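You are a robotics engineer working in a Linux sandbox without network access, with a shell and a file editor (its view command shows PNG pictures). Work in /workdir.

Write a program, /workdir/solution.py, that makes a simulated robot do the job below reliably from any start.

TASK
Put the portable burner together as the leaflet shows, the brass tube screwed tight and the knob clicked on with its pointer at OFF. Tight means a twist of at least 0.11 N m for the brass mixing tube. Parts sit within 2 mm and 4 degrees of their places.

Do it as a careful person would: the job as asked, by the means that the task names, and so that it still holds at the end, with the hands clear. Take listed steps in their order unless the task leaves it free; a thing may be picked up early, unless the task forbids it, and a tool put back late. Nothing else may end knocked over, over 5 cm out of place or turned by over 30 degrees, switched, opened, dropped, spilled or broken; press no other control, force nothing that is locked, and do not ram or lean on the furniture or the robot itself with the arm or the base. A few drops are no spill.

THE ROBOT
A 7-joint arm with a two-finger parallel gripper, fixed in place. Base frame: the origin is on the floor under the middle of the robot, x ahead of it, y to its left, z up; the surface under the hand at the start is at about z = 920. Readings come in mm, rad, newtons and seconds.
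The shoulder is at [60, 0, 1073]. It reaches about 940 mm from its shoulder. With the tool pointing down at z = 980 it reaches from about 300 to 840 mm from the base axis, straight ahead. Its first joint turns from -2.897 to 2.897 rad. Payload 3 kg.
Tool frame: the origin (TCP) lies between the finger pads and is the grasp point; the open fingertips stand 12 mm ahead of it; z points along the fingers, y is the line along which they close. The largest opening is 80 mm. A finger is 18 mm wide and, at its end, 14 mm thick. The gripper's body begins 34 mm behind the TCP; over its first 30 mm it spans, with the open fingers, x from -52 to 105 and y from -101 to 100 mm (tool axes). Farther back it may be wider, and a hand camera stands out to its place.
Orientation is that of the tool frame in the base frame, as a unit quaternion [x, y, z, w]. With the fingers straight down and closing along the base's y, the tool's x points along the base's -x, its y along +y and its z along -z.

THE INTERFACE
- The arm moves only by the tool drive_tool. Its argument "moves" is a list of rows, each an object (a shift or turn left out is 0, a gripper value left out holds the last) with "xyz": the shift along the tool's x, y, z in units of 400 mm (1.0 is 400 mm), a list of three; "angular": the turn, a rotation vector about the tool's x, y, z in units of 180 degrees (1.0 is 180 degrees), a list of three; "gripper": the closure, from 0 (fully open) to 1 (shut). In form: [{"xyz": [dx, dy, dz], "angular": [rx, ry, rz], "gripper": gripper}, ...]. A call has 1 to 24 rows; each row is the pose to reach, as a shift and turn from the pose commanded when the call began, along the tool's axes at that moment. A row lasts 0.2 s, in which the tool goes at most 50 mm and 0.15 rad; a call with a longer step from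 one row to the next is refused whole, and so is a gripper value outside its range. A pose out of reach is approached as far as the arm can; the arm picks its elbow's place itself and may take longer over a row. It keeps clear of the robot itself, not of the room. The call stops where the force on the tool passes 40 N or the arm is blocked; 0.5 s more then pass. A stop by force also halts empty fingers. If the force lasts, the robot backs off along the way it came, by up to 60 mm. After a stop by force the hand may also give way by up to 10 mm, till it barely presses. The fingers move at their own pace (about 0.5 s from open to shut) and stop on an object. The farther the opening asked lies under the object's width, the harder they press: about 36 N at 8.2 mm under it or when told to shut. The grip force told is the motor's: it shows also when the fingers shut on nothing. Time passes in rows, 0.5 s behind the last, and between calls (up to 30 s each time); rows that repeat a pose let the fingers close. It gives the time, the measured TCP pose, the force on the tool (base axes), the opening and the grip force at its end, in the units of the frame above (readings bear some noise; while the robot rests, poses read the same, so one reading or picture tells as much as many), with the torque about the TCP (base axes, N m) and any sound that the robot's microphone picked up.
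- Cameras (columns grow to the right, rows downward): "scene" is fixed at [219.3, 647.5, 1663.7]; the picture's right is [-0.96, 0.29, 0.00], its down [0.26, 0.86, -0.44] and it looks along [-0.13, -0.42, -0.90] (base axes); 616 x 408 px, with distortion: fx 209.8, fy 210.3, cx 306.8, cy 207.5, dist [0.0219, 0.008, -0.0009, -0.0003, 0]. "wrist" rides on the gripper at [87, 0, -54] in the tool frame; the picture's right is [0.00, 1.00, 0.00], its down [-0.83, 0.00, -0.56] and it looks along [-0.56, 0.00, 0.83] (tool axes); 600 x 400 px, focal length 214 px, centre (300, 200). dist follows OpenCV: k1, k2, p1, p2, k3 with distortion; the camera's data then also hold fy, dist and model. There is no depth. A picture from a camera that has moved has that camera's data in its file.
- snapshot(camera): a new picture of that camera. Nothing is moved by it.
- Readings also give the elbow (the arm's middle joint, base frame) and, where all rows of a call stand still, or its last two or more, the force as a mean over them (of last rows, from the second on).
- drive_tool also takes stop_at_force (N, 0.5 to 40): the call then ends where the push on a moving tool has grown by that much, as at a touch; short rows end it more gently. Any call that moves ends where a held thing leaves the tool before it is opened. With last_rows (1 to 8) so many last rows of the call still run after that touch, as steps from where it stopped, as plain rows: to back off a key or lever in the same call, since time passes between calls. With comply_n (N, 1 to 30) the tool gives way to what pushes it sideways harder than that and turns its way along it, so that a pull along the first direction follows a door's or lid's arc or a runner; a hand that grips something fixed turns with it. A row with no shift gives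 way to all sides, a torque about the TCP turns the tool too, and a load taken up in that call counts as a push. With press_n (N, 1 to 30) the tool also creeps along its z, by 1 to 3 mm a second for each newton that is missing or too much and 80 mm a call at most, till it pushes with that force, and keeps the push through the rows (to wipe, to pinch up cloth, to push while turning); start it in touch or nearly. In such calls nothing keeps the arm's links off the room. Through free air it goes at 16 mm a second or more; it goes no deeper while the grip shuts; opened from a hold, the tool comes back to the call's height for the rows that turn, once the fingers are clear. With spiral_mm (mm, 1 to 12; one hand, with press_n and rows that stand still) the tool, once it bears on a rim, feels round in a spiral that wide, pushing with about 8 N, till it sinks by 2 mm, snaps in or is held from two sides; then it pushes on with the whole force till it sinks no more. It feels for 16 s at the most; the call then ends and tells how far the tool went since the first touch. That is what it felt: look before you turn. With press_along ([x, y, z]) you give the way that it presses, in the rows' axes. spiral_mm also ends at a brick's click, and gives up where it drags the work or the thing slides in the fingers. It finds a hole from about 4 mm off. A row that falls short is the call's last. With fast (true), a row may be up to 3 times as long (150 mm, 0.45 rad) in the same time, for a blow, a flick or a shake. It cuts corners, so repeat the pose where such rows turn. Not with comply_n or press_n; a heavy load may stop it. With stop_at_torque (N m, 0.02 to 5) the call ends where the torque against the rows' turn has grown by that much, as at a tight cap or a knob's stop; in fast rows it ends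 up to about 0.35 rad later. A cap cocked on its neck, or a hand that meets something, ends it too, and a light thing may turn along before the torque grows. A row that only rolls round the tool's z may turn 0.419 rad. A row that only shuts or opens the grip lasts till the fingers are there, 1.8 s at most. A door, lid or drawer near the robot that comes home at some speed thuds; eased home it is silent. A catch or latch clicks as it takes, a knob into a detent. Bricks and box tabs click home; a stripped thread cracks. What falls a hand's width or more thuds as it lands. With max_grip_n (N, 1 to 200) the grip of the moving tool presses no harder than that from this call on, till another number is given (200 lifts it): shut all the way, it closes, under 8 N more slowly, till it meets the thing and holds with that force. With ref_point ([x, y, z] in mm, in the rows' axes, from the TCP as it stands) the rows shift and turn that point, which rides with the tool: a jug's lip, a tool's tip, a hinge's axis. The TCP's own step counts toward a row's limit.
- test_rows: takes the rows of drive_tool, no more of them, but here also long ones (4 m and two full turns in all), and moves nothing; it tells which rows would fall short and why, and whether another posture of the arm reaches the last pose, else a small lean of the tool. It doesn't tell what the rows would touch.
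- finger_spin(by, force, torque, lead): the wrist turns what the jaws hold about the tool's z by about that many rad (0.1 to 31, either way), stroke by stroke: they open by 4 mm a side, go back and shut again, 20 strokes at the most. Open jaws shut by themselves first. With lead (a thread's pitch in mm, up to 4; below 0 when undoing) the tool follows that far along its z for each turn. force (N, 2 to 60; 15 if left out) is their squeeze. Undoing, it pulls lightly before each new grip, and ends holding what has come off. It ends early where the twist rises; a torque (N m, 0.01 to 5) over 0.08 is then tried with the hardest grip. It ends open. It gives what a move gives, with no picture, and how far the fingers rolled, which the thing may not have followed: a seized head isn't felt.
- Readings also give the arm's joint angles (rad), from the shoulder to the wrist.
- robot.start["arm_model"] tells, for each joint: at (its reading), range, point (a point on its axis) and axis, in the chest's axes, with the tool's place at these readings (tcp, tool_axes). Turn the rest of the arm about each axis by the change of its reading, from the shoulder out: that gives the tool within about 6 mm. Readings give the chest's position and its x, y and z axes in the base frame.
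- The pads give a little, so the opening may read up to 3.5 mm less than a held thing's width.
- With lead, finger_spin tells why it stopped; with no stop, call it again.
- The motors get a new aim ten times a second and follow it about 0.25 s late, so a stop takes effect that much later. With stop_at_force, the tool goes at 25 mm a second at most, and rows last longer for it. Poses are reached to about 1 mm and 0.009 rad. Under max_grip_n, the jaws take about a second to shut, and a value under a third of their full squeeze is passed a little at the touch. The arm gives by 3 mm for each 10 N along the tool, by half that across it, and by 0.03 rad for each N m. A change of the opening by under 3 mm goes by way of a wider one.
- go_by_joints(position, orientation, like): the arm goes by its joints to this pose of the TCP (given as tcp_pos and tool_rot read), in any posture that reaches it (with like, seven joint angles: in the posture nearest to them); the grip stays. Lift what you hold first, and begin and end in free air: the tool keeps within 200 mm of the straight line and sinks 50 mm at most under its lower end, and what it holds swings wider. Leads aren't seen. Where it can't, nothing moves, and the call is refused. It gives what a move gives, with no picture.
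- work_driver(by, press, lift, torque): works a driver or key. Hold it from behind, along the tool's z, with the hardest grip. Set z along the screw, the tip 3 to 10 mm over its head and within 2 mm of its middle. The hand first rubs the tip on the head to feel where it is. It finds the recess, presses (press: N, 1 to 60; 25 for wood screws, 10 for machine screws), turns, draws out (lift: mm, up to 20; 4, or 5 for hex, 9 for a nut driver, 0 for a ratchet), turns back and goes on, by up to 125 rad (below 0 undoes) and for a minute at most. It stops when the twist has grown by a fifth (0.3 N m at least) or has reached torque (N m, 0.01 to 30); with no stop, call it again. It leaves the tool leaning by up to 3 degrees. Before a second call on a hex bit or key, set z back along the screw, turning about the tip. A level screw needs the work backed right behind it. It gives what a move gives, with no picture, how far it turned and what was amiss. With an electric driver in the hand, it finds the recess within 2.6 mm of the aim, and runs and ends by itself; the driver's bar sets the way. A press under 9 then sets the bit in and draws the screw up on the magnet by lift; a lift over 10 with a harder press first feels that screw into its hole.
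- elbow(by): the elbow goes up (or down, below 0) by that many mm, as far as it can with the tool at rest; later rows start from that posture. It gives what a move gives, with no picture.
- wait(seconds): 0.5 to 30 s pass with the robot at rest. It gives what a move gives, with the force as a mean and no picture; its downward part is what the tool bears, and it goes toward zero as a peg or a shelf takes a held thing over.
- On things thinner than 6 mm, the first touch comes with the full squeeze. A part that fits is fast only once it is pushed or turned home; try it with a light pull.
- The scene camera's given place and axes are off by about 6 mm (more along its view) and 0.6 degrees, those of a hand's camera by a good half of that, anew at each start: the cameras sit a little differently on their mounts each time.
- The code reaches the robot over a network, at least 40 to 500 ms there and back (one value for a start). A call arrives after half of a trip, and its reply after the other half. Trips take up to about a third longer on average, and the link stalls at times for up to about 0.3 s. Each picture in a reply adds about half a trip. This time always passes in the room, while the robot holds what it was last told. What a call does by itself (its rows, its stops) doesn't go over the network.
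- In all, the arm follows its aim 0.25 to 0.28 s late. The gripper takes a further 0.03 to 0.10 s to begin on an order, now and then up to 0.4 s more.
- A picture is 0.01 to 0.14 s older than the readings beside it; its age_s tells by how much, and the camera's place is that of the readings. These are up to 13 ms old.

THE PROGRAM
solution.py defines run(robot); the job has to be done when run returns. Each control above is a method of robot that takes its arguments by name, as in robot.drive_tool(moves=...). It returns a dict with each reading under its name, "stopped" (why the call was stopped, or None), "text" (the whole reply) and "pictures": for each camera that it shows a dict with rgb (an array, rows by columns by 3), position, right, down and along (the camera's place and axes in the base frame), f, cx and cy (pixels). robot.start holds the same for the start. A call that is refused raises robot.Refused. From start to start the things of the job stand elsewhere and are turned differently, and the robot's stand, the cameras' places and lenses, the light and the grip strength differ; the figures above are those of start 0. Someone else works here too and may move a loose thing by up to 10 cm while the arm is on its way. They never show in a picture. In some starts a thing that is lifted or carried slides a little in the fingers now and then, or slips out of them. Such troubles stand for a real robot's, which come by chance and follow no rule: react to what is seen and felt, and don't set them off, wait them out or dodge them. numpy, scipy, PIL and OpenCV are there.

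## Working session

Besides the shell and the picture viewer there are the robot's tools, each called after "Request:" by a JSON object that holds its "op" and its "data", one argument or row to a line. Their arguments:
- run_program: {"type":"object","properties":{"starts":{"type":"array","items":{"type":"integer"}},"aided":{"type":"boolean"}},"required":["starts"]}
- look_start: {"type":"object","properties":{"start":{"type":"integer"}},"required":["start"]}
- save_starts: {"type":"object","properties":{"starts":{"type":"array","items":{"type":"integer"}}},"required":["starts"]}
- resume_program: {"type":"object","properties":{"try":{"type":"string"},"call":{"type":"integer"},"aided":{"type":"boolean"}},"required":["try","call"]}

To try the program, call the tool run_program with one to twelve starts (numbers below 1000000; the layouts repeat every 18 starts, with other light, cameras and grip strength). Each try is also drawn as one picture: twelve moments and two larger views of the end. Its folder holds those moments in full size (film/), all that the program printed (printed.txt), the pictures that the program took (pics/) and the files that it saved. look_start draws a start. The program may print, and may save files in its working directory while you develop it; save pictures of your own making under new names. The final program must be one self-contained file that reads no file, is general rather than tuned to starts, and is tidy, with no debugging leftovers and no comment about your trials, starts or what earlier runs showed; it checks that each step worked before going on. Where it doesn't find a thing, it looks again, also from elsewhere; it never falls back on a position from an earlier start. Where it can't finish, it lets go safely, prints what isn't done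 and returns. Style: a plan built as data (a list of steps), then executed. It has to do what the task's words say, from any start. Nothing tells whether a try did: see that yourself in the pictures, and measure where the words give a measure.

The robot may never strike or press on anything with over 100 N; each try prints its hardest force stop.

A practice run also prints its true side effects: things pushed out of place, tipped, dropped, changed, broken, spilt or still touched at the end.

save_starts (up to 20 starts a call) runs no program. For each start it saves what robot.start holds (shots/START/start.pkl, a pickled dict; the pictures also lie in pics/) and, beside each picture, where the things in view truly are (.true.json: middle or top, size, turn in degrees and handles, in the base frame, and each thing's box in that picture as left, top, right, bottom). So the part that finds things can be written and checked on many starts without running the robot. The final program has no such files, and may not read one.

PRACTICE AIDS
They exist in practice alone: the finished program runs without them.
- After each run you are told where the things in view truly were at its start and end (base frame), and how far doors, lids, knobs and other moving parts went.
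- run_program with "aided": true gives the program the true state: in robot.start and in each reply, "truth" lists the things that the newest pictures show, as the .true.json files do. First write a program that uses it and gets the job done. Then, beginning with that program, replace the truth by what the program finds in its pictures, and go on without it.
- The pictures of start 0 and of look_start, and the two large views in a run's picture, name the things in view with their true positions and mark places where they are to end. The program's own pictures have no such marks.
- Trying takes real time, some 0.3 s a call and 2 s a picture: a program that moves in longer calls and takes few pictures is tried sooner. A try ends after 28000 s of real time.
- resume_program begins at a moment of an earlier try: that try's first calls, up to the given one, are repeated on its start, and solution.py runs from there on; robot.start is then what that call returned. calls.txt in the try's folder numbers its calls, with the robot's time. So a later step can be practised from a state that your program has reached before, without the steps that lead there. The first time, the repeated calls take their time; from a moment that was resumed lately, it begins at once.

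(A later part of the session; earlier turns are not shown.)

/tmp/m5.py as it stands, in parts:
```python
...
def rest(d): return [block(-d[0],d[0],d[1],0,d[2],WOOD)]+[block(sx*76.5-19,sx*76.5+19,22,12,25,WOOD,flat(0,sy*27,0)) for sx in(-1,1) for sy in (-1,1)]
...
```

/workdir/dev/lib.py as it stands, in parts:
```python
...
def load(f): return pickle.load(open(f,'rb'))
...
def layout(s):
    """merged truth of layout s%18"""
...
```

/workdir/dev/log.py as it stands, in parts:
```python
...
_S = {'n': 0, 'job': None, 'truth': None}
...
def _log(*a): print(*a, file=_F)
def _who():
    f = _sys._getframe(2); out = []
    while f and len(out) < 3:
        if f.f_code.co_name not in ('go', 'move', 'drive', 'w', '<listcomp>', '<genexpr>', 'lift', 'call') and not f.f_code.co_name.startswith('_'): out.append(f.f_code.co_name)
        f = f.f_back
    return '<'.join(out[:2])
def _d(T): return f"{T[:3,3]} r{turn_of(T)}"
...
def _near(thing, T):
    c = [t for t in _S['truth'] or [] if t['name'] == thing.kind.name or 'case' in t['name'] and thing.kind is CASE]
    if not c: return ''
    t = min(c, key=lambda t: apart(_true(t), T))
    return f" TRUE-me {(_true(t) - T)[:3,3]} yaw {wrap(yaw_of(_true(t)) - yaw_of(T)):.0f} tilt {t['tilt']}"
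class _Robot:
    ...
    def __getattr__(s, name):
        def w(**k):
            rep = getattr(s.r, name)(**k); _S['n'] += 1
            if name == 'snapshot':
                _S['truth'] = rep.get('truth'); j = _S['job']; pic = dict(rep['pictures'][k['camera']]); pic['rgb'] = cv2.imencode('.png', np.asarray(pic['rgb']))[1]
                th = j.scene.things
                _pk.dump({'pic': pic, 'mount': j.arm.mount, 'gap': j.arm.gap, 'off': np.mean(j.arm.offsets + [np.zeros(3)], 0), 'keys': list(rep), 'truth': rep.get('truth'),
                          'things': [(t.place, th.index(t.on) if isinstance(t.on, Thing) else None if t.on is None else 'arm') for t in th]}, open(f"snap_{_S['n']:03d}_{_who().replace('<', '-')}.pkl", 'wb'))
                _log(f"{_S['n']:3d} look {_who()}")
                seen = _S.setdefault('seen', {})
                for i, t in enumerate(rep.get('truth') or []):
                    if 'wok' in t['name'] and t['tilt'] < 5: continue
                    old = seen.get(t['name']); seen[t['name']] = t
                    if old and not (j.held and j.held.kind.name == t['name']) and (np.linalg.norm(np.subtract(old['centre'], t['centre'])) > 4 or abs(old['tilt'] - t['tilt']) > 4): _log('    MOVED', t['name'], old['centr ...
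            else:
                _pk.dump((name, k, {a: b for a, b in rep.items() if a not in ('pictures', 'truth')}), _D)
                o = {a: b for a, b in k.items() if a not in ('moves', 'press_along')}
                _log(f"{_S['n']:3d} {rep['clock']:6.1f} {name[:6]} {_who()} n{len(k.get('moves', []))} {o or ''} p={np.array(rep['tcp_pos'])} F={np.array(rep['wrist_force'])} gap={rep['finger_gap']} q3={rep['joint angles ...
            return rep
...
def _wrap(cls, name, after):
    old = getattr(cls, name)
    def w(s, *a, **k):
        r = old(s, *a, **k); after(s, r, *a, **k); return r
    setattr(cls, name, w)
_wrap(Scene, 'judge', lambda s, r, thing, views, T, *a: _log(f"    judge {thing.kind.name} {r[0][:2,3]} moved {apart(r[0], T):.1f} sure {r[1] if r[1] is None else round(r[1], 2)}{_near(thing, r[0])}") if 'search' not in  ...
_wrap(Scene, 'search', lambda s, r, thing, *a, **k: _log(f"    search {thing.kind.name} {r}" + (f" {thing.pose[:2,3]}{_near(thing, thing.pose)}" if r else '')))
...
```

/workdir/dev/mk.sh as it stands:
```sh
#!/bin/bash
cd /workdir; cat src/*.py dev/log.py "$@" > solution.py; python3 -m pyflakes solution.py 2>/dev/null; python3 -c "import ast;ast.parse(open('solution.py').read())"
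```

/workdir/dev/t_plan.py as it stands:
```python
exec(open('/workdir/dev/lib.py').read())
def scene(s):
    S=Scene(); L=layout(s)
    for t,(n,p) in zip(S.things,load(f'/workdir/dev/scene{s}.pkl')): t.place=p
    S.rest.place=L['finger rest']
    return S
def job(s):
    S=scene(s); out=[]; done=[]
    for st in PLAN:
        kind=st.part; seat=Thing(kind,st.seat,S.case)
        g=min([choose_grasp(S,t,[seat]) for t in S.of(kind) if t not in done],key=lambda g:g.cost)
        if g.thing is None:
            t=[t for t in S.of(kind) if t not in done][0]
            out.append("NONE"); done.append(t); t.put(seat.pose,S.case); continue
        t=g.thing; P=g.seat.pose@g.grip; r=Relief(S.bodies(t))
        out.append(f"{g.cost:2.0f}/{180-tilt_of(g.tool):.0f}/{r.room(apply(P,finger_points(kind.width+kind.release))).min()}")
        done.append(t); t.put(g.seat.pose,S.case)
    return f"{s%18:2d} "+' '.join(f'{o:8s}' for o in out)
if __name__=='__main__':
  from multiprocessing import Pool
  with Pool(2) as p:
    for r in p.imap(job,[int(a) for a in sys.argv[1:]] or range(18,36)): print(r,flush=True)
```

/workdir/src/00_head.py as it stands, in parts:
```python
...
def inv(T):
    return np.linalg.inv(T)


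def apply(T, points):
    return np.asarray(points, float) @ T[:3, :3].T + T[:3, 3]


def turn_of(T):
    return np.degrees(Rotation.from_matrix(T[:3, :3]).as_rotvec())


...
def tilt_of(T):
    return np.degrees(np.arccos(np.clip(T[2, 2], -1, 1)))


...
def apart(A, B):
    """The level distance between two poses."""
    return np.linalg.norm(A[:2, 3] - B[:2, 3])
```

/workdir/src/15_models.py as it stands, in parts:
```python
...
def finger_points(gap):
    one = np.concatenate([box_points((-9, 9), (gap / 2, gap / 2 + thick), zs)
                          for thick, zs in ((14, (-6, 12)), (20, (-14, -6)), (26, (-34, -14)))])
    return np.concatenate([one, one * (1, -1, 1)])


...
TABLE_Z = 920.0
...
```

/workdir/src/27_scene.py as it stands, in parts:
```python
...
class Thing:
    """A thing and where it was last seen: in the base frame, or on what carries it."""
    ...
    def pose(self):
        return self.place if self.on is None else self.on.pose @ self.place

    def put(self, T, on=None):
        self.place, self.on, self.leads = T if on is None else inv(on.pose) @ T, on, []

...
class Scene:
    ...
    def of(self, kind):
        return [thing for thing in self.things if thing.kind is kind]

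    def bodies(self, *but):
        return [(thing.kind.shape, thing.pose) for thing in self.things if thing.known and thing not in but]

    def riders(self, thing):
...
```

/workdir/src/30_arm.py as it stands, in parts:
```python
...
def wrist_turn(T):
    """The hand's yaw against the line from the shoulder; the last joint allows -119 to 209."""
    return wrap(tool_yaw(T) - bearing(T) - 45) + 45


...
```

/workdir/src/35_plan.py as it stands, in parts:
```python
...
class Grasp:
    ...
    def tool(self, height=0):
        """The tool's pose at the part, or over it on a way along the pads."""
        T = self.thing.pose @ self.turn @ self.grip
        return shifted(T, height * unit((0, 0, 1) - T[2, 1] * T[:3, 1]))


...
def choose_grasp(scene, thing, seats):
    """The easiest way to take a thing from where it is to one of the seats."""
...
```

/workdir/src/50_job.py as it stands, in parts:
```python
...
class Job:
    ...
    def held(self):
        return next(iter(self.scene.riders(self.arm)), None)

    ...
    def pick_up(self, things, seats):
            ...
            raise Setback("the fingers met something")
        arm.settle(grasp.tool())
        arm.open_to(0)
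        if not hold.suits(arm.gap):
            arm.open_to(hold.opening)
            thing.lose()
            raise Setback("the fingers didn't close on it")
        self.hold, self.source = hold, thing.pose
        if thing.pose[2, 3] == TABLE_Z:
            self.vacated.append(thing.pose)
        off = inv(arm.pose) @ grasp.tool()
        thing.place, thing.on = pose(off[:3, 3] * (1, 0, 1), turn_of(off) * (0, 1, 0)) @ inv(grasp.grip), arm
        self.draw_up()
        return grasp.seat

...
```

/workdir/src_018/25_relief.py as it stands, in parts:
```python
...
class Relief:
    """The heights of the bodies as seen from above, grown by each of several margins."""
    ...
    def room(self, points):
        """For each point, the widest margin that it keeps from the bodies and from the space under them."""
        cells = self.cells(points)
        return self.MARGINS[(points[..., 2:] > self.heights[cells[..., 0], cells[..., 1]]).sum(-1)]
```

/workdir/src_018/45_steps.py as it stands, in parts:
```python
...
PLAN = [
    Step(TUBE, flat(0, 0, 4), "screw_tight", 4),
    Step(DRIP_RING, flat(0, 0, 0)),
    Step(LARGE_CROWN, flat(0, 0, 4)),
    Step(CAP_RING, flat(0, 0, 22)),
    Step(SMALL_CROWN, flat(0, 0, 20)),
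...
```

```bash
cd /workdir && python3 - <<'E'
import re
def sub(f,a,b):
    s=open(f).read(); assert s.count(a)==1,(f,a,s.count(a)); open(f,'w').write(s.replace(a,b))
sub('src/27_scene.py','''        return [(thing.kind.shape, thing.pose) for thing in self.things if thing.known and thing not in but]
''','''        """The things' shapes and poses; the case is too tall to be left out even while its place is in doubt."""
        return [(thing.kind.shape, thing.pose) for thing in self.things
                if thing not in but and (thing.known or self.case in (thing, thing.on))]
''')
sub('src/50_job.py','if thing.pose[2, 3] == TABLE_Z:','if thing.pose[2, 3] < TABLE_Z + 1:')
s=open('dev/log.py').read()
head=s[:s.index("_wrap(Scene, 'judge'")]
head=head.replace("'lift', 'call')","'lift', 'call', 'ask', 'look')").replace("(t.place, th.index(t.on)","(t.place if not t.leads or t is j.case else None, th.index(t.on)")
tail='''_wrap(Scene, 'judge', lambda s, r, thing, views, T, *a: _log(f"    judge {thing.kind.name} {r.pose[:2,3]} moved {apart(r.pose, T):.1f} share {r.share:.2f}/{r.count}{_near(thing, r.pose)}") if 'search' not in _who() else None)
_wrap(Scene, 'search', lambda s, r, thing, *a, **k: _log(f"    search {thing.kind.name} {r}" + (f" {thing.pose[:2,3]}{_near(thing, thing.pose)}" if r else '')))
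_wrap(Scene, 'search_fallen', lambda s, r, thing, *a: _log(f"    FALLEN {thing.kind.name} {_d(r.pose)} share {r.share:.2f}/{r.count} ev {r.evidence:.0f}{_near(thing, r.pose)} cpu {_time.process_time():.0f}"))
_wrap(Scene, 'inspect', lambda s, r, thing, views: _log(f"    SEATED {thing.kind.name} {_d(inv(thing.pose) @ r[0].pose)} share {r[0].share:.2f}/{r[0].count} right {r[1]} views {len(views)}{_near(thing, thing.pose)} cpu {_time.process_time():.0f}"))
def _bf(*a, **k):
    r = _bf0(*a, **k); _S['fit'] = r; _S['starts'] = len(a[2]); return r
_bf0, best_fit = best_fit, _bf
def _hold(s, r, *a):
    if not s.hold.shows and not a: return
    f = _S.get('fit') if s.hold.shows else None
    _log(f"    hold {s.held.place[:3,3]} lean {(s.held.place[:2,2]*57.3)}" + (f" fit {f.share:.2f}/{f.count}/{_S['starts']}" if f else '') + _near(s.held, s.held.pose))
_wrap(Job, 'check_hold', _hold)
_D = open('drives.pkl', 'wb', buffering=0)
_wrap(Job, 'miss', lambda s, r, seat: _log(f"    miss {r} turn {turn_of(s.held.pose @ inv(seat.pose))}"))
_wrap(Job, 'approach', lambda s, r, *a: _log(f"    grasp cost {r[0].cost:.1f} lean {180 - tilt_of(r[0].tool()):.0f} wrist {wrist_turn(r[0].tool()):.0f} width {r[0].hold.width}"))
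_wrap(Job, '__init__', lambda s, r, *a: _S.update(job=s))
_wrap(Setback, '__init__', lambda s, r, *a: _log('SETBACK', a))
_wrap(Stuck, '__init__', lambda s, r, *a: _log('STUCK', a))
_fp = Job.fit_part
def _fit_part(s, step): _log('=====', step.part.name); return _fp(s, step)
Job.fit_part = _fit_part
_run = run
def run(robot):
    try: _run(_Robot(robot))
    except Exception: _log(_tb.format_exc()); print(_tb.format_exc()[-600:])
'''
open('dev/log.py','w').write(head+tail)
open('dev/t_plan.py','w').write('''exec(open('/workdir/dev/lib.py').read())
def scene(s):
    S=Scene(); L=layout(s)
    for t,(n,p) in zip(S.things,load(f'/workdir/dev/scene{s}.pkl')): t.place=p
    S.rest.place=L['finger rest']
    return S
def job(s):
    S=scene(s); out=[]; done=[]; t0=time.process_time()
    for st in PLAN:
        kind=st.part; seat=Thing(kind,st.seat,S.case)
        g=min([choose_grasp(S,t,[seat]) for t in S.of(kind) if t not in done],key=lambda g:g.cost)
        if g.thing is None:
            t=[t for t in S.of(kind) if t not in done][0]
            out.append("NONE"); done.append(t); t.put(seat.pose,S.case); continue
        t=g.thing; P=g.seat.pose@g.grip; r=Relief(S.bodies(t))
        out.append(f"{g.cost:2.0f}/{180-tilt_of(g.tool()):.0f}/{r.room(apply(P,finger_points(g.hold.width+g.hold.release))).min()}"+('*' if g.hold is not kind.holds[0] else ''))
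        done.append(t); t.put(g.seat.pose,S.case)
    return f"{s%18:2d} "+' '.join(f'{o:8s}' for o in out)+f" {time.process_time()-t0:.0f}s"
if __name__=='__main__':
  from multiprocessing import Pool
  with Pool(2) as p:
    for r in p.imap(job,[int(a) for a in sys.argv[1:]] or range(18,36)): print(r,flush=True)
''')
E
export OMP_NUM_THREADS=1 OPENBLAS_NUM_THREADS=1; time python3 dev/t_plan.py
```

```text
 0 22/0/2   15/0/4   14/0/0    9/0/0    8/0/2    8/0/4   10/0/20   9/0/20  10/0/20  10/10/20 10/5/12  34s
 1 23/10/2  15/0/4   14/0/0    9/0/0   15/0/2    8/0/4   10/0/20   9/0/20  10/0/20   9/0/20  10/5/12  34s
 2 24/10/2  15/0/4   14/0/0    9/0/0    8/0/2    8/0/4   10/0/20   9/0/20  10/0/20   9/0/20  12/5/12  34s
 3 22/0/2   15/0/4   14/0/0    9/0/0    8/0/2    9/5/4    9/0/20  10/0/20   9/0/20  11/5/20  18/25/12 42s
 4 22/0/2   15/0/4   14/0/0   13/15/0  13/5/2   15/5/4    9/0/20   9/0/20  10/0/20   8/0/20  34/5/4   40s
 5 22/5/2   15/0/4   14/0/0    9/0/0    8/0/2    8/0/4    9/0/20  10/0/20  10/5/20  16/15/20 16/5/12  33s
 6 23/10/2  15/0/4   14/0/0   12/15/0  10/5/2    9/0/4    9/0/20   9/0/20  10/0/20   8/0/20  11/10/12 32s
 7 36/25/2  15/0/4   14/0/0    9/0/0   11/10/2  10/0/4   10/0/20   9/0/20  10/0/20   8/0/20  12/5/12  33s
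 8 24/10/2  15/0/4   14/0/0    9/0/0   13/15/2   9/0/4   10/0/20   9/0/20  10/0/20   9/0/20  10/5/12  33s
 9 23/10/2  15/0/4   14/0/0    9/0/0    8/0/2   32/0/4    9/0/20   9/0/20  10/0/20   8/0/20  10/5/12  33s
10 22/0/2   15/0/4   14/0/0    9/0/0    8/0/2    9/0/4    9/0/20   9/0/20  10/0/20   9/5/20  12/10/12 44s
11 23/10/2  15/0/4   14/0/0    9/0/0    8/0/2   11/10/4   9/0/20   9/0/20  10/0/20   8/0/20  10/5/12  34s
12 26/0/2   15/0/4   14/0/0    9/0/0    8/0/2    8/0/4   10/0/20   9/0/20  10/0/20  12/10/20 11/0/12  45s
13 22/0/2   15/0/4   14/0/0    9/0/0    9/0/2    9/0/2   10/0/20   9/0/20  10/0/20   8/0/20  10/5/12  34s
14 24/10/2  15/0/4   14/0/0    9/0/0    8/0/2   12/5/4    9/0/20   9/0/20  10/0/20   8/0/20  10/5/12  33s
15 23/10/2  15/0/4   14/0/0    9/0/0   10/15/2  12/10/4  10/0/20   9/0/20  10/0/20   9/0/20  11/5/12  44s
16 22/0/2   15/0/4   14/0/0    9/0/0    8/0/2   12/15/4  10/0/20   9/0/20  10/0/20   8/0/20  10/5/12  36s
17 23/10/2  15/0/4   14/0/0    9/0/0    8/0/2   11/10/2  10/0/20   9/0/20  10/0/20   9/0/20  35/5/4   34s
real	6m16.160s
user	10m7.294s
sys	0m47.695s
```

```bash
cd /workdir && dev/mk.sh
```

```text
(no output)
```

Request:
{"op": "run_program", "data": {
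  "starts": [8,39,41,50,51,57,58,59,61,63,66,71],
  "aided": true
}}

```text
start 8: the program ran to its end; ended at 961 s after 327 calls; force stops 0; side effects: none; picture: runs/019_start8/film.png
truly, at the start (base frame, mm): portable burner case middle [574.0, 56.0, 957.0], turned -94.0 degrees; drip ring middle [495.0, 278.0, 928.0], turned -90.0 degrees; large burner crown middle [551.0, 438.0, 932.0], turned 10.0 degrees; cap ring middle [465.0, 570.0, 927.0], turned 92.0 degrees; small burner crown middle [692.0, -121.0, 934.0], turned 99.0 degrees; small burner cap middle [472.0, -338.0, 927.0], turned 88.0 degrees; wok support finger middle [575.0, -169.0, 974.0], turned 92.0 degrees; wok support finger middle [629.0, -167.0, 974.0], turned 92.0 degrees; wok support finger middle [579.0, -280.0, 974.0], turned -88.0 degrees; wok support finger middle [633.0, -278.0, 974.0], turned -88.0 degrees; brass mixing tube middle [514.0, -168.0, 934.0], turned -115.0 degrees; gas knob middle [425.0, -242.0, 931.0], turned -79.0 degrees; finger rest middle [604.0, -224.0, 932.0], turned -88.0 degrees
truly, at the end (base frame, mm): portable burner case middle [574.0, 56.0, 957.0], turned -94.0 degrees; drip ring middle [593.0, 55.0, 986.0], turned -112.0 degrees; large burner crown middle [593.0, 55.0, 994.0], turned -25.0 degrees; cap ring middle [594.0, 55.0, 1007.0], turned 42.0 degrees; small burner crown middle [593.0, 55.0, 1012.0], turned -30.0 degrees; small burner cap middle [472.0, -338.0, 927.0], turned 88.0 degrees; wok support finger middle [575.0, -169.0, 974.0], turned 92.0 degrees; wok support finger middle [629.0, -167.0, 974.0], turned 92.0 degrees; wok support finger middle [579.0, -280.0, 974.0], turned -88.0 degrees; wok support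 finger middle [633.0, -278.0, 974.0], turned -88.0 degrees; brass mixing tube middle [593.0, 55.0, 996.0], turned -84.0 degrees; gas knob middle [425.0, -242.0, 931.0], turned -79.0 degrees; finger rest middle [604.0, -224.0, 932.0], turned -88.0 degrees; portable burner leaflet middle [905.0, -147.0, 1053.0], turned -99.0 degrees
Trying again: stopped in row 1: the held thing left the tool.
Trying again: it doesn't go into its place.
Trying again: a part doesn't sit right.
Trying again: a part doesn't sit right.
Trying again: a part doesn't sit right.
Trying again: a part doesn't sit right.
Trying again: a part doesn't sit right.
Trying again: a part doesn't sit right.
Stopped: too many attempts have failed. Not fitted: small burner crown, small burner cap, wok support finger, wok support finger, wok support finger, wok support finger, gas knob.

start 39: the program ran to its end; ended at 1097 s after 403 calls; force stops 0; side effects: none; picture: runs/019_start39/film.png
truly, at the start (base frame, mm): portable burner case middle [410.0, 350.0, 957.0], turned -49.0 degrees; drip ring middle [214.0, 479.0, 928.0], turned 51.0 degrees; large burner crown middle [72.0, 569.0, 932.0], turned -38.0 degrees; cap ring middle [2.0, 699.0, 927.0], turned 157.0 degrees; small burner crown middle [633.0, 164.0, 934.0], turned -116.0 degrees; small burner cap middle [458.0, 147.0, 927.0], turned 19.0 degrees; wok support finger middle [671.0, 300.0, 974.0], turned 123.0 degrees; wok support finger middle [716.0, 330.0, 974.0], turned 123.0 degrees; wok support finger middle [731.0, 207.0, 974.0], turned -57.0 degrees; wok support finger middle [777.0, 237.0, 974.0], turned -57.0 degrees; brass mixing tube middle [554.0, 152.0, 934.0], turned -2.0 degrees; gas knob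 middle [734.0, 93.0, 931.0], turned -79.0 degrees; finger rest middle [724.0, 269.0, 932.0], turned -57.0 degrees
truly, at the end (base frame, mm): portable burner case middle [408.0, 349.0, 957.0], turned -49.0 degrees; drip ring middle [423.0, 362.0, 986.0], turned 40.0 degrees; large burner crown middle [423.0, 361.0, 994.0], turned -81.0 degrees; cap ring middle [424.0, 362.0, 1007.0], turned 106.0 degrees; small burner crown middle [423.0, 362.0, 1012.0], turned -79.0 degrees; small burner cap middle [424.0, 362.0, 1028.0], turned -25.0 degrees; wok support finger middle [502.0, 357.0, 1020.0], turned -4.0 degrees; wok support finger middle [343.0, 367.0, 1020.0], turned 176.0 degrees; wok support finger middle [417.0, 283.0, 1020.0], turned -94.0 degrees; wok support finger middle [429.0, 441.0, 1020.0], turned 86.0 degrees; gas knob middle [334.0, 285.0, 991.0], turned -51.0 degrees; finger rest middle [724.0, 269.0, 932.0], turned -57.0 degrees
Trying again: a part doesn't sit right.
Trying again: a part doesn't sit right.
Trying again: a part doesn't sit right.
Trying again: a part doesn't sit right.
The burner is put together.

start 41: the program ran to its end; ended at 804 s after 291 calls; force stops 0; side effects: none; picture: runs/019_start41/film.png
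truly, at the start (base frame, mm): portable burner case middle [601.0, 0.0, 957.0], turned -90.0 degrees; drip ring middle [547.0, 224.0, 928.0], turned -98.0 degrees; large burner crown middle [560.0, 399.0, 932.0], turned -76.0 degrees; cap ring middle [619.0, 545.0, 927.0], turned 145.0 degrees; small burner crown middle [609.0, -344.0, 934.0], turned -76.0 degrees; small burner cap middle [595.0, -208.0, 927.0], turned -105.0 degrees; wok support finger middle [732.0, -211.0, 974.0], turned 83.0 degrees; wok support finger middle [785.0, -217.0, 974.0], turned 83.0 degrees; wok support finger middle [719.0, -321.0, 974.0], turned -97.0 degrees; wok support finger middle [773.0, -327.0, 974.0], turned -97.0 degrees; brass mixing tube middle [483.0, -180.0, 934.0], turned -135.0 degrees; gas knob middle [662.0, -281.0, 931.0], turned 3.0 degrees
truly, at the end (base frame, mm): portable burner case middle [601.0, 0.0, 957.0], turned -90.0 degrees; drip ring middle [620.0, 0.0, 986.0], turned -108.0 degrees; large burner crown middle [620.0, 0.0, 994.0], turned -111.0 degrees; cap ring middle [620.0, 0.0, 1007.0], turned 93.0 degrees; small burner crown middle [620.0, -1.0, 1012.0], turned -66.0 degrees; small burner cap middle [595.0, -208.0, 927.0], turned -105.0 degrees; wok support finger middle [732.0, -211.0, 974.0], turned 83.0 degrees; wok support finger middle [785.0, -217.0, 974.0], turned 83.0 degrees; wok support finger middle [719.0, -321.0, 974.0], turned -97.0 degrees; wok support finger middle [773.0, -327.0, 974.0], turned -97.0 degrees; brass mixing tube middle [620.0, 0.0, 996.0], turned -126.0 degrees; gas knob middle [662.0, -281.0, 931.0], turned 3.0 degrees; finger rest middle [752.0, -269.0, 932.0], turned -97.0 degrees
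Trying again: a part doesn't sit right.
Trying again: a part doesn't sit right.
Trying again: a part doesn't sit right.
Trying again: a part doesn't sit right.
Trying again: a part doesn't sit right.
Trying again: a part doesn't sit right.
Trying again: a part doesn't sit right.
Trying again: a part doesn't sit right.
Stopped: too many attempts have failed. Not fitted: small burner crown, small burner cap, wok support finger, wok support finger, wok support finger, wok support finger, gas knob.

start 50: the program ran to its end; ended at 1050 s after 321 calls; force stops 0; side effects: none; picture: runs/019_start50/film.png
truly, at the start (base frame, mm): portable burner case middle [451.0, 0.0, 957.0], turned -90.0 degrees; drip ring middle [365.0, 244.0, 928.0], turned -9.0 degrees; large burner crown middle [386.0, 429.0, 932.0], turned -105.0 degrees; cap ring middle [432.0, 593.0, 927.0], turned 5.0 degrees; small burner crown middle [337.0, -256.0, 934.0], turned 168.0 degrees; small burner cap middle [442.0, -173.0, 927.0], turned 110.0 degrees; wok support finger middle [538.0, -244.0, 974.0], turned 116.0 degrees; wok support finger middle [586.0, -220.0, 974.0], turned 116.0 degrees; wok support finger middle [587.0, -343.0, 974.0], turned -64.0 degrees; wok support finger middle [636.0, -319.0, 974.0], turned -64.0 degrees; brass mixing tube middle [366.0, -162.0, 934.0], turned -13.0 degrees; gas knob middle [407.0, -330.0, 931.0], turned -84.0 degrees; left pan support middle [783.0, 300.0, 951.0], turned -90.0 degrees
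truly, at the end (base frame, mm): portable burner case middle [450.0, 1.0, 957.0], turned -90.0 degrees; drip ring middle [469.0, 1.0, 986.0], turned -37.0 degrees; large burner crown middle [469.0, 0.0, 994.0], turned -158.0 degrees; cap ring middle [469.0, 1.0, 1007.0], turned -50.0 degrees; small burner crown middle [470.0, 0.0, 1012.0], turned -152.0 degrees; small burner cap middle [442.0, -173.0, 927.0], turned 110.0 degrees; wok support finger middle [538.0, -244.0, 974.0], turned 116.0 degrees; wok support finger middle [586.0, -220.0, 974.0], turned 116.0 degrees; wok support finger middle [587.0, -343.0, 974.0], turned -64.0 degrees; wok support finger middle [636.0, -319.0, 974.0], turned -64.0 degrees; gas knob middle [407.0, -330.0, 931.0], turned -84.0 degrees; finger rest middle [587.0, -282.0, 932.0], turned -64.0 degrees; portable burner leaflet middle [844.0, -217.0, 1053.0], turned -81.0 degrees
Trying again: a part doesn't sit right.
Trying again: a part doesn't sit right.
Trying again: a part doesn't sit right.
Trying again: a part doesn't sit right.
Trying again: it is not where it was.
Trying again: it is not where it was.
Trying again: it is not where it was.
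Trying again: it is not where it was.
Trying again: it is not where it was.
Trying again: it is not where it was.
Trying again: it is not where it was.
Trying again: it is not where it was.
Stopped: too many attempts have failed. Not fitted: small burner cap, wok support finger, wok support finger, wok support finger, wok support finger, gas knob.

start 51: the program ran to its end; ended at 747 s after 300 calls; force stops 0; side effects: none; picture: runs/019_start51/film.png
truly, at the start (base frame, mm): portable burner case middle [400.0, 411.0, 957.0], turned -47.0 degrees; drip ring middle [209.0, 551.0, 928.0], turned -53.0 degrees; large burner crown middle [99.0, 660.0, 932.0], turned -48.0 degrees; cap ring middle [9.0, 772.0, 927.0], turned -94.0 degrees; small burner crown middle [717.0, 470.0, 934.0], turned -23.0 degrees; small burner cap middle [536.0, 267.0, 927.0], turned -58.0 degrees; wok support finger middle [618.0, 289.0, 974.0], turned 143.0 degrees; wok support finger middle [650.0, 332.0, 974.0], turned 143.0 degrees; wok support finger middle [707.0, 223.0, 974.0], turned -37.0 degrees; wok support finger middle [740.0, 266.0, 974.0], turned -37.0 degrees; brass mixing tube middle [452.0, 243.0, 934.0], turned -43.0 degrees; gas knob middle [613.0, 200.0, 931.0], turned 42.0 degrees; finger rest middle [679.0, 278.0, 932.0], turned -37.0 degrees
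truly, at the end (base frame, mm): portable burner case middle [400.0, 411.0, 957.0], turned -47.0 degrees; drip ring middle [413.0, 424.0, 986.0], turned -66.0 degrees; large burner crown middle [413.0, 424.0, 994.0], turned -82.0 degrees; cap ring middle [413.0, 424.0, 1007.0], turned -139.0 degrees; small burner crown middle [414.0, 424.0, 1012.0], turned 27.0 degrees; small burner cap middle [414.0, 424.0, 1028.0], turned -128.0 degrees; wok support finger middle [334.0, 427.0, 1020.0], turned 178.0 degrees; wok support finger middle [411.0, 344.0, 1020.0], turned -92.0 degrees; wok support finger middle [493.0, 421.0, 1020.0], turned -2.0 degrees; wok support finger middle [417.0, 503.0, 1020.0], turned 88.0 degrees; gas knob middle [327.0, 344.0, 991.0], turned -48.0 degrees; finger rest middle [678.0, 277.0, 932.0], turned -37.0 degrees
Trying again: stopped in row 9: the held thing left the tool.
The burner is put together.

start 57: the program ran to its end; ended at 810 s after 291 calls; force stops 0; side effects: none; picture: runs/019_start57/film.png
truly, at the start (base frame, mm): portable burner case middle [410.0, 350.0, 957.0], turned -49.0 degrees; drip ring middle [214.0, 479.0, 928.0], turned 51.0 degrees; large burner crown middle [72.0, 569.0, 932.0], turned -38.0 degrees; cap ring middle [2.0, 699.0, 927.0], turned 157.0 degrees; small burner crown middle [633.0, 164.0, 934.0], turned -116.0 degrees; small burner cap middle [458.0, 147.0, 927.0], turned 19.0 degrees; wok support finger middle [671.0, 300.0, 974.0], turned 123.0 degrees; wok support finger middle [716.0, 330.0, 974.0], turned 123.0 degrees; wok support finger middle [731.0, 207.0, 974.0], turned -57.0 degrees; wok support finger middle [777.0, 237.0, 974.0], turned -57.0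 degrees; brass mixing tube middle [554.0, 152.0, 934.0], turned -2.0 degrees; gas knob middle [734.0, 93.0, 931.0], turned -79.0 degrees
truly, at the end (base frame, mm): portable burner case middle [407.0, 350.0, 957.0], turned -49.0 degrees; drip ring middle [422.0, 362.0, 986.0], turned 38.0 degrees; large burner crown middle [422.0, 362.0, 994.0], turned -83.0 degrees; cap ring middle [423.0, 361.0, 1007.0], turned 106.0 degrees; small burner crown middle [422.0, 362.0, 1012.0], turned -86.0 degrees; small burner cap middle [422.0, 362.0, 1028.0], turned 9.0 degrees; wok support finger middle [501.0, 357.0, 1020.0], turned -4.0 degrees; wok support finger middle [343.0, 367.0, 1020.0], turned 176.0 degrees; wok support finger middle [417.0, 283.0, 1020.0], turned -94.0 degrees; wok support finger middle [428.0, 441.0, 1020.0], turned 86.0 degrees; gas knob middle [333.0, 285.0, 991.0], turned -49.0 degrees; finger rest middle [724.0, 269.0, 932.0], turned -57.0 degrees
The burner is put together.

start 58: the program ran to its end; ended at 834 s after 317 calls; force stops 0; side effects: none; picture: runs/019_start58/film.png
truly, at the start (base frame, mm): portable burner case middle [446.0, 456.0, 957.0], turned -45.0 degrees; drip ring middle [294.0, 618.0, 928.0], turned -38.0 degrees; large burner crown middle [110.0, 667.0, 932.0], turned -37.0 degrees; cap ring middle [91.0, 833.0, 927.0], turned -143.0 degrees; small burner crown middle [650.0, 512.0, 934.0], turned -151.0 degrees; small burner cap middle [739.0, 149.0, 927.0], turned -156.0 degrees; wok support finger middle [623.0, 349.0, 974.0], turned 116.0 degrees; wok support finger middle [672.0, 373.0, 974.0], turned 116.0 degrees; wok support finger middle [673.0, 249.0, 974.0], turned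 -64.0 degrees; wok support finger middle [721.0, 274.0, 974.0], turned -64.0 degrees; brass mixing tube middle [524.0, 249.0, 934.0], turned -156.0 degrees; gas knob middle [676.0, 118.0, 931.0], turned 138.0 degrees
truly, at the end (base frame, mm): portable burner case middle [445.0, 455.0, 957.0], turned -45.0 degrees; drip ring middle [458.0, 470.0, 986.0], turned -42.0 degrees; large burner crown middle [459.0, 468.0, 994.0], turned -77.0 degrees; cap ring middle [458.0, 468.0, 1007.0], turned -179.0 degrees; small burner crown middle [458.0, 469.0, 1012.0], turned 99.0 degrees; wok support finger middle [623.0, 349.0, 974.0], turned 116.0 degrees; wok support finger middle [672.0, 373.0, 974.0], turned 116.0 degrees; wok support finger middle [673.0, 249.0, 974.0], turned -64.0 degrees; wok support finger middle [721.0, 274.0, 974.0], turned -64.0 degrees; brass mixing tube middle [458.0, 469.0, 996.0], turned -161.0 degrees; gas knob middle [676.0, 118.0, 931.0], turned 138.0 degrees; finger rest middle [672.0, 311.0, 932.0], turned -64.0 degrees
Trying again: the case doesn't fit its pictures.
Trying again: a part doesn't sit right.
Trying again: a part doesn't sit right.
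Trying again: a part doesn't sit right.
Trying again: a part doesn't sit right.
Trying again: a part doesn't sit right.
Trying again: a part doesn't sit right.
Trying again: a part doesn't sit right.
Trying again: a part doesn't sit right.
Stopped: too many attempts have failed. Not fitted: small burner crown, small burner cap, wok support finger, wok support finger, wok support finger, wok support finger, gas knob.

start 59: the program ran to its end; ended at 799 s after 321 calls; force stops 0; side effects: none; picture: runs/019_start59/film.png
truly, at the start (base frame, mm): portable burner case middle [601.0, 0.0, 957.0], turned -90.0 degrees; drip ring middle [547.0, 225.0, 928.0], turned -98.0 degrees; large burner crown middle [559.0, 399.0, 932.0], turned -76.0 degrees; cap ring middle [619.0, 545.0, 927.0], turned 145.0 degrees; small burner crown middle [610.0, -344.0, 934.0], turned -76.0 degrees; small burner cap middle [595.0, -208.0, 927.0], turned -105.0 degrees; wok support finger middle [732.0, -211.0, 974.0], turned 83.0 degrees; wok support finger middle [786.0, -217.0, 974.0], turned 83.0 degrees; wok support finger middle [719.0, -321.0, 974.0], turned -97.0 degrees; wok support finger middle [773.0, -327.0, 974.0], turned -97.0 degrees; brass mixing tube middle [483.0, -180.0, 934.0], turned -135.0 degrees; gas knob middle [662.0, -281.0, 931.0], turned 3.0 degrees
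truly, at the end (base frame, mm): portable burner case middle [601.0, 0.0, 957.0], turned -90.0 degrees; drip ring middle [620.0, 0.0, 986.0], turned -109.0 degrees; large burner crown middle [619.0, -1.0, 994.0], turned -111.0 degrees; cap ring middle [619.0, -2.0, 1007.0], turned 93.0 degrees; small burner crown middle [620.0, 0.0, 1012.0], turned -38.0 degrees; small burner cap middle [595.0, -208.0, 927.0], turned -105.0 degrees; wok support finger middle [732.0, -211.0, 974.0], turned 83.0 degrees; wok support finger middle [786.0, -217.0, 974.0], turned 83.0 degrees; wok support finger middle [719.0, -321.0, 974.0], turned -97.0 degrees; wok support finger middle [773.0, -327.0, 974.0], turned -97.0 degrees; brass mixing tube middle [620.0, 0.0, 996.0], turned -130.0 degrees; gas knob middle [662.0, -281.0, 931.0], turned 3.0 degrees; finger rest middle [752.0, -269.0, 932.0], turned -97.0 degrees
Trying again: a part doesn't sit right.
Trying again: a part doesn't sit right.
Trying again: a part doesn't sit right.
Trying again: a part doesn't sit right.
Trying again: a part doesn't sit right.
Trying again: a part doesn't sit right.
Trying again: a part doesn't sit right.
Trying again: a part doesn't sit right.
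Stopped: too many attempts have failed. Not fitted: small burner crown, small burner cap, wok support finger, wok support finger, wok support finger, wok support finger, gas knob.

start 61: the program ran to its end; ended at 863 s after 343 calls; force stops 0; side effects: none; picture: runs/019_start61/film.png
truly, at the start (base frame, mm): portable burner case middle [520.0, -4.0, 957.0], turned -88.0 degrees; drip ring middle [457.0, 233.0, 928.0], turned -14.0 degrees; large burner crown middle [400.0, 410.0, 932.0], turned -12.0 degrees; cap ring middle [478.0, 558.0, 927.0], turned -150.0 degrees; small burner crown middle [698.0, -82.0, 934.0], turned 155.0 degrees; small burner cap middle [704.0, -298.0, 927.0], turned -62.0 degrees; wok support finger middle [517.0, -203.0, 974.0], turned 102.0 degrees; wok support finger middle [570.0, -192.0, 974.0], turned 102.0 degrees; wok support finger middle [541.0, -312.0, 974.0], turned -78.0 degrees; wok support finger middle [593.0, -300.0, 974.0], turned -78.0 degrees; brass mixing tube middle [461.0, -187.0, 934.0], turned -100.0 degrees; gas knob middle [448.0, -277.0, 931.0], turned 123.0 degrees
truly, at the end (base frame, mm): portable burner case middle [520.0, -3.0, 957.0], turned -88.0 degrees; drip ring middle [540.0, -3.0, 986.0], turned -59.0 degrees; large burner crown middle [539.0, -3.0, 994.0], turned -62.0 degrees; cap ring middle [539.0, -3.0, 1007.0], turned 155.0 degrees; small burner crown middle [538.0, -3.0, 1012.0], turned 177.0 degrees; small burner cap middle [704.0, -298.0, 927.0], turned -62.0 degrees; wok support finger middle [517.0, -203.0, 974.0], turned 102.0 degrees; wok support finger middle [570.0, -192.0, 974.0], turned 102.0 degrees; wok support finger middle [541.0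, -312.0, 974.0], turned -78.0 degrees; wok support finger middle [593.0, -300.0, 974.0], turned -78.0 degrees; brass mixing tube middle [539.0, -3.0, 996.0], turned -119.0 degrees; gas knob middle [448.0, -277.0, 931.0], turned 123.0 degrees; finger rest middle [555.0, -252.0, 932.0], turned -78.0 degrees; portable burner leaflet middle [854.0, -201.0, 1053.0], turned -89.0 degrees
Trying again: the fingers didn't close on it.
Trying again: a part doesn't sit right.
Trying again: a part doesn't sit right.
Trying again: a part doesn't sit right.
Trying again: a part doesn't sit right.
Trying again: a part doesn't sit right.
Trying again: a part doesn't sit right.
Trying again: a part doesn't sit right.
Trying again: a part doesn't sit right.
Stopped: too many attempts have failed. Not fitted: small burner crown, small burner cap, wok support finger, wok support finger, wok support finger, wok support finger, gas knob.

start 63: the program ran to its end; ended at 1069 s after 428 calls; force stops 0; side effects: none; picture: runs/019_start63/film.png
truly, at the start (base frame, mm): portable burner case middle [585.0, 1.0, 957.0], turned -93.0 degrees; drip ring middle [536.0, 263.0, 928.0], turned -87.0 degrees; large burner crown middle [564.0, 418.0, 932.0], turned -98.0 degrees; cap ring middle [528.0, 623.0, 927.0], turned -16.0 degrees; small burner crown middle [480.0, -230.0, 934.0], turned 70.0 degrees; small burner cap middle [768.0, -288.0, 927.0], turned -9.0 degrees; wok support finger middle [653.0, -200.0, 974.0], turned 90.0 degrees; wok support finger middle [707.0, -200.0, 974.0], turned 90.0 degrees; wok support finger middle [653.0, -311.0, 974.0], turned -90.0 degrees; wok support finger middle [707.0, -311.0, 974.0], turned -90.0 degrees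; brass mixing tube middle [530.0, -177.0, 934.0], turned 157.0 degrees; gas knob middle [597.0, -243.0, 931.0], turned -69.0 degrees
truly, at the end (base frame, mm): portable burner case middle [584.0, 1.0, 957.0], turned -93.0 degrees; drip ring middle [604.0, 0.0, 986.0], turned -128.0 degrees; large burner crown middle [603.0, 0.0, 994.0], turned -138.0 degrees; cap ring middle [604.0, -1.0, 1007.0], turned -66.0 degrees; small burner crown middle [603.0, 0.0, 1012.0], turned 86.0 degrees; small burner cap middle [604.0, 0.0, 1028.0], turned 54.0 degrees; wok support finger middle [662.0, 54.0, 1020.0], turned 42.0 degrees; wok support finger middle [656.0, -60.0, 1020.0], turned -48.0 degrees; wok support finger middle [549.0, 59.0, 1020.0], turned 132.0 degrees; wok support finger middle [544.0, -53.0, 1020.0], turned -138.0 degrees; gas knob middle [485.0, 6.0, 991.0], turned -93.0 degrees; finger rest middle [680.0, -255.0, 932.0], turned -90.0 degrees; portable burner leaflet middle [930.0, -214.0, 1053.0], turned -88.0 degrees
Trying again: it doesn't go into its place.
Trying again: it is not where it was.
Trying again: a part doesn't sit right.
Trying again: a part doesn't sit right.
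Trying again: a part doesn't sit right.
Trying again: a part doesn't sit right.
Trying again: stopped in row 1: the held thing left the tool.
The burner is put together.

start 66: the program ran to its end; ended at 668 s after 156 calls; force stops 0; side effects: none; picture: runs/019_start66/film.png
truly, at the start (base frame, mm): portable burner case middle [441.0, 377.0, 957.0], turned -45.0 degrees; drip ring middle [221.0, 473.0, 928.0], turned -46.0 degrees; large burner crown middle [117.0, 592.0, 932.0], turned 20.0 degrees; cap ring middle [18.0, 717.0, 927.0], turned -15.0 degrees; small burner crown middle [614.0, 35.0, 934.0], turned -89.0 degrees; small burner cap middle [698.0, 143.0, 927.0], turned 137.0 degrees; wok support finger middle [670.0, 286.0, 974.0], turned 137.0 degrees; wok support finger middle [707.0, 325.0, 974.0], turned 137.0 degrees; wok support finger middle [751.0, 210.0, 974.0], turned -43.0 degrees; wok support finger middle [788.0, 249.0, 974.0], turned -43.0 degrees; brass mixing tube middle [572.0, 245.0, 934.0], turned -91.0 degrees; gas knob middle [650.0, 89.0, 931.0], turned 57.0 degrees
truly, at the end (base frame, mm): portable burner case middle [441.0, 377.0, 957.0], turned -45.0 degrees; drip ring middle [454.0, 390.0, 986.0], turned -64.0 degrees; large burner crown middle [455.0, 390.0, 994.0], turned -20.0 degrees; cap ring middle [454.0, 390.0, 1007.0], turned -59.0 degrees; small burner crown middle [614.0, 35.0, 934.0], turned -89.0 degrees; small burner cap middle [698.0, 143.0, 927.0], turned 137.0 degrees; wok support finger middle [670.0, 286.0, 974.0], turned 137.0 degrees; wok support finger middle [707.0, 325.0, 974.0], turned 137.0 degrees; wok support finger middle [751.0, 210.0, 974.0], turned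 -43.0 degrees; wok support finger middle [788.0, 249.0, 974.0], turned -43.0 degrees; brass mixing tube middle [454.0, 390.0, 996.0], turned -161.0 degrees; gas knob middle [650.0, 89.0, 931.0], turned 57.0 degrees; middle pan support middle [218.0, 989.0, 951.0], turned -45.0 degrees
Trying again: a part doesn't sit right.
Trying again: there is no room for the hand.
Trying again: there is no room for the hand.
Trying again: there is no room for the hand.
Trying again: there is no room for the hand.
Trying again: there is no room for the hand.
Trying again: there is no room for the hand.
Trying again: there is no room for the hand.
Stopped: too many attempts have failed. Not fitted: cap ring, small burner crown, small burner cap, wok support finger, wok support finger, wok support finger, wok support finger, gas knob.

start 71: the program ran to its end; ended at 924 s after 344 calls; force stops 0; side effects: none; picture: runs/019_start71/film.png
truly, at the start (base frame, mm): portable burner case middle [492.0, -103.0, 957.0], turned -86.0 degrees; drip ring middle [451.0, 137.0, 928.0], turned -87.0 degrees; large burner crown middle [467.0, 314.0, 932.0], turned -124.0 degrees; cap ring middle [408.0, 467.0, 927.0], turned -67.0 degrees; small burner crown middle [403.0, -352.0, 934.0], turned 47.0 degrees; small burner cap middle [731.0, -449.0, 927.0], turned -138.0 degrees; wok support finger middle [541.0, -332.0, 974.0], turned 95.0 degrees; wok support finger middle [595.0, -328.0, 974.0], turned 95.0 degrees; wok support finger middle [551.0, -443.0, 974.0], turned -85.0 degrees; wok support finger middle [604.0, -438.0, 974.0], turned -85.0 degrees; brass mixing tube middle [392.0, -288.0, 934.0], turned 62.0 degrees; gas knob middle [474.0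, -480.0, 931.0], turned -83.0 degrees; finger rest middle [573.0, -385.0, 932.0], turned -85.0 degrees
truly, at the end (base frame, mm): portable burner case middle [492.0, -103.0, 957.0], turned -86.0 degrees; drip ring middle [511.0, -102.0, 986.0], turned -130.0 degrees; large burner crown middle [511.0, -101.0, 994.0], turned -174.0 degrees; cap ring middle [511.0, -101.0, 1007.0], turned -132.0 degrees; small burner crown middle [511.0, -102.0, 1012.0], turned 67.0 degrees; wok support finger middle [541.0, -332.0, 974.0], turned 95.0 degrees; wok support finger middle [595.0, -328.0, 974.0], turned 95.0 degrees; wok support finger middle [551.0, -443.0, 974.0], turned -85.0 degrees; wok support finger middle [604.0, -438.0, 974.0], turned -85.0 degrees; brass mixing tube middle [511.0, -102.0, 996.0], turned 30.0 degrees; gas knob middle [474.0, -480.0, 931.0], turned -83.0 degrees; finger rest middle [573.0, -385.0, 932.0], turned -85.0 degrees
Trying again: the fingers didn't close on it.
Trying again: the fingers didn't close on it.
Trying again: it is not where it was.
Trying again: the fingers didn't close on it.
Trying again: the fingers didn't close on it.
Trying again: a part doesn't sit right.
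Trying again: a part doesn't sit right.
Trying again: a part doesn't sit right.
Trying again: a part doesn't sit right.
Trying again: a part doesn't sit right.
Trying again: a part doesn't sit right.
Trying again: a part doesn't sit right.
Trying again: a part doesn't sit right.
Stopped: too many attempts have failed. Not fitted: small burner crown, small burner cap, wok support finger, wok support finger, wok support finger, wok support finger, gas knob.
```

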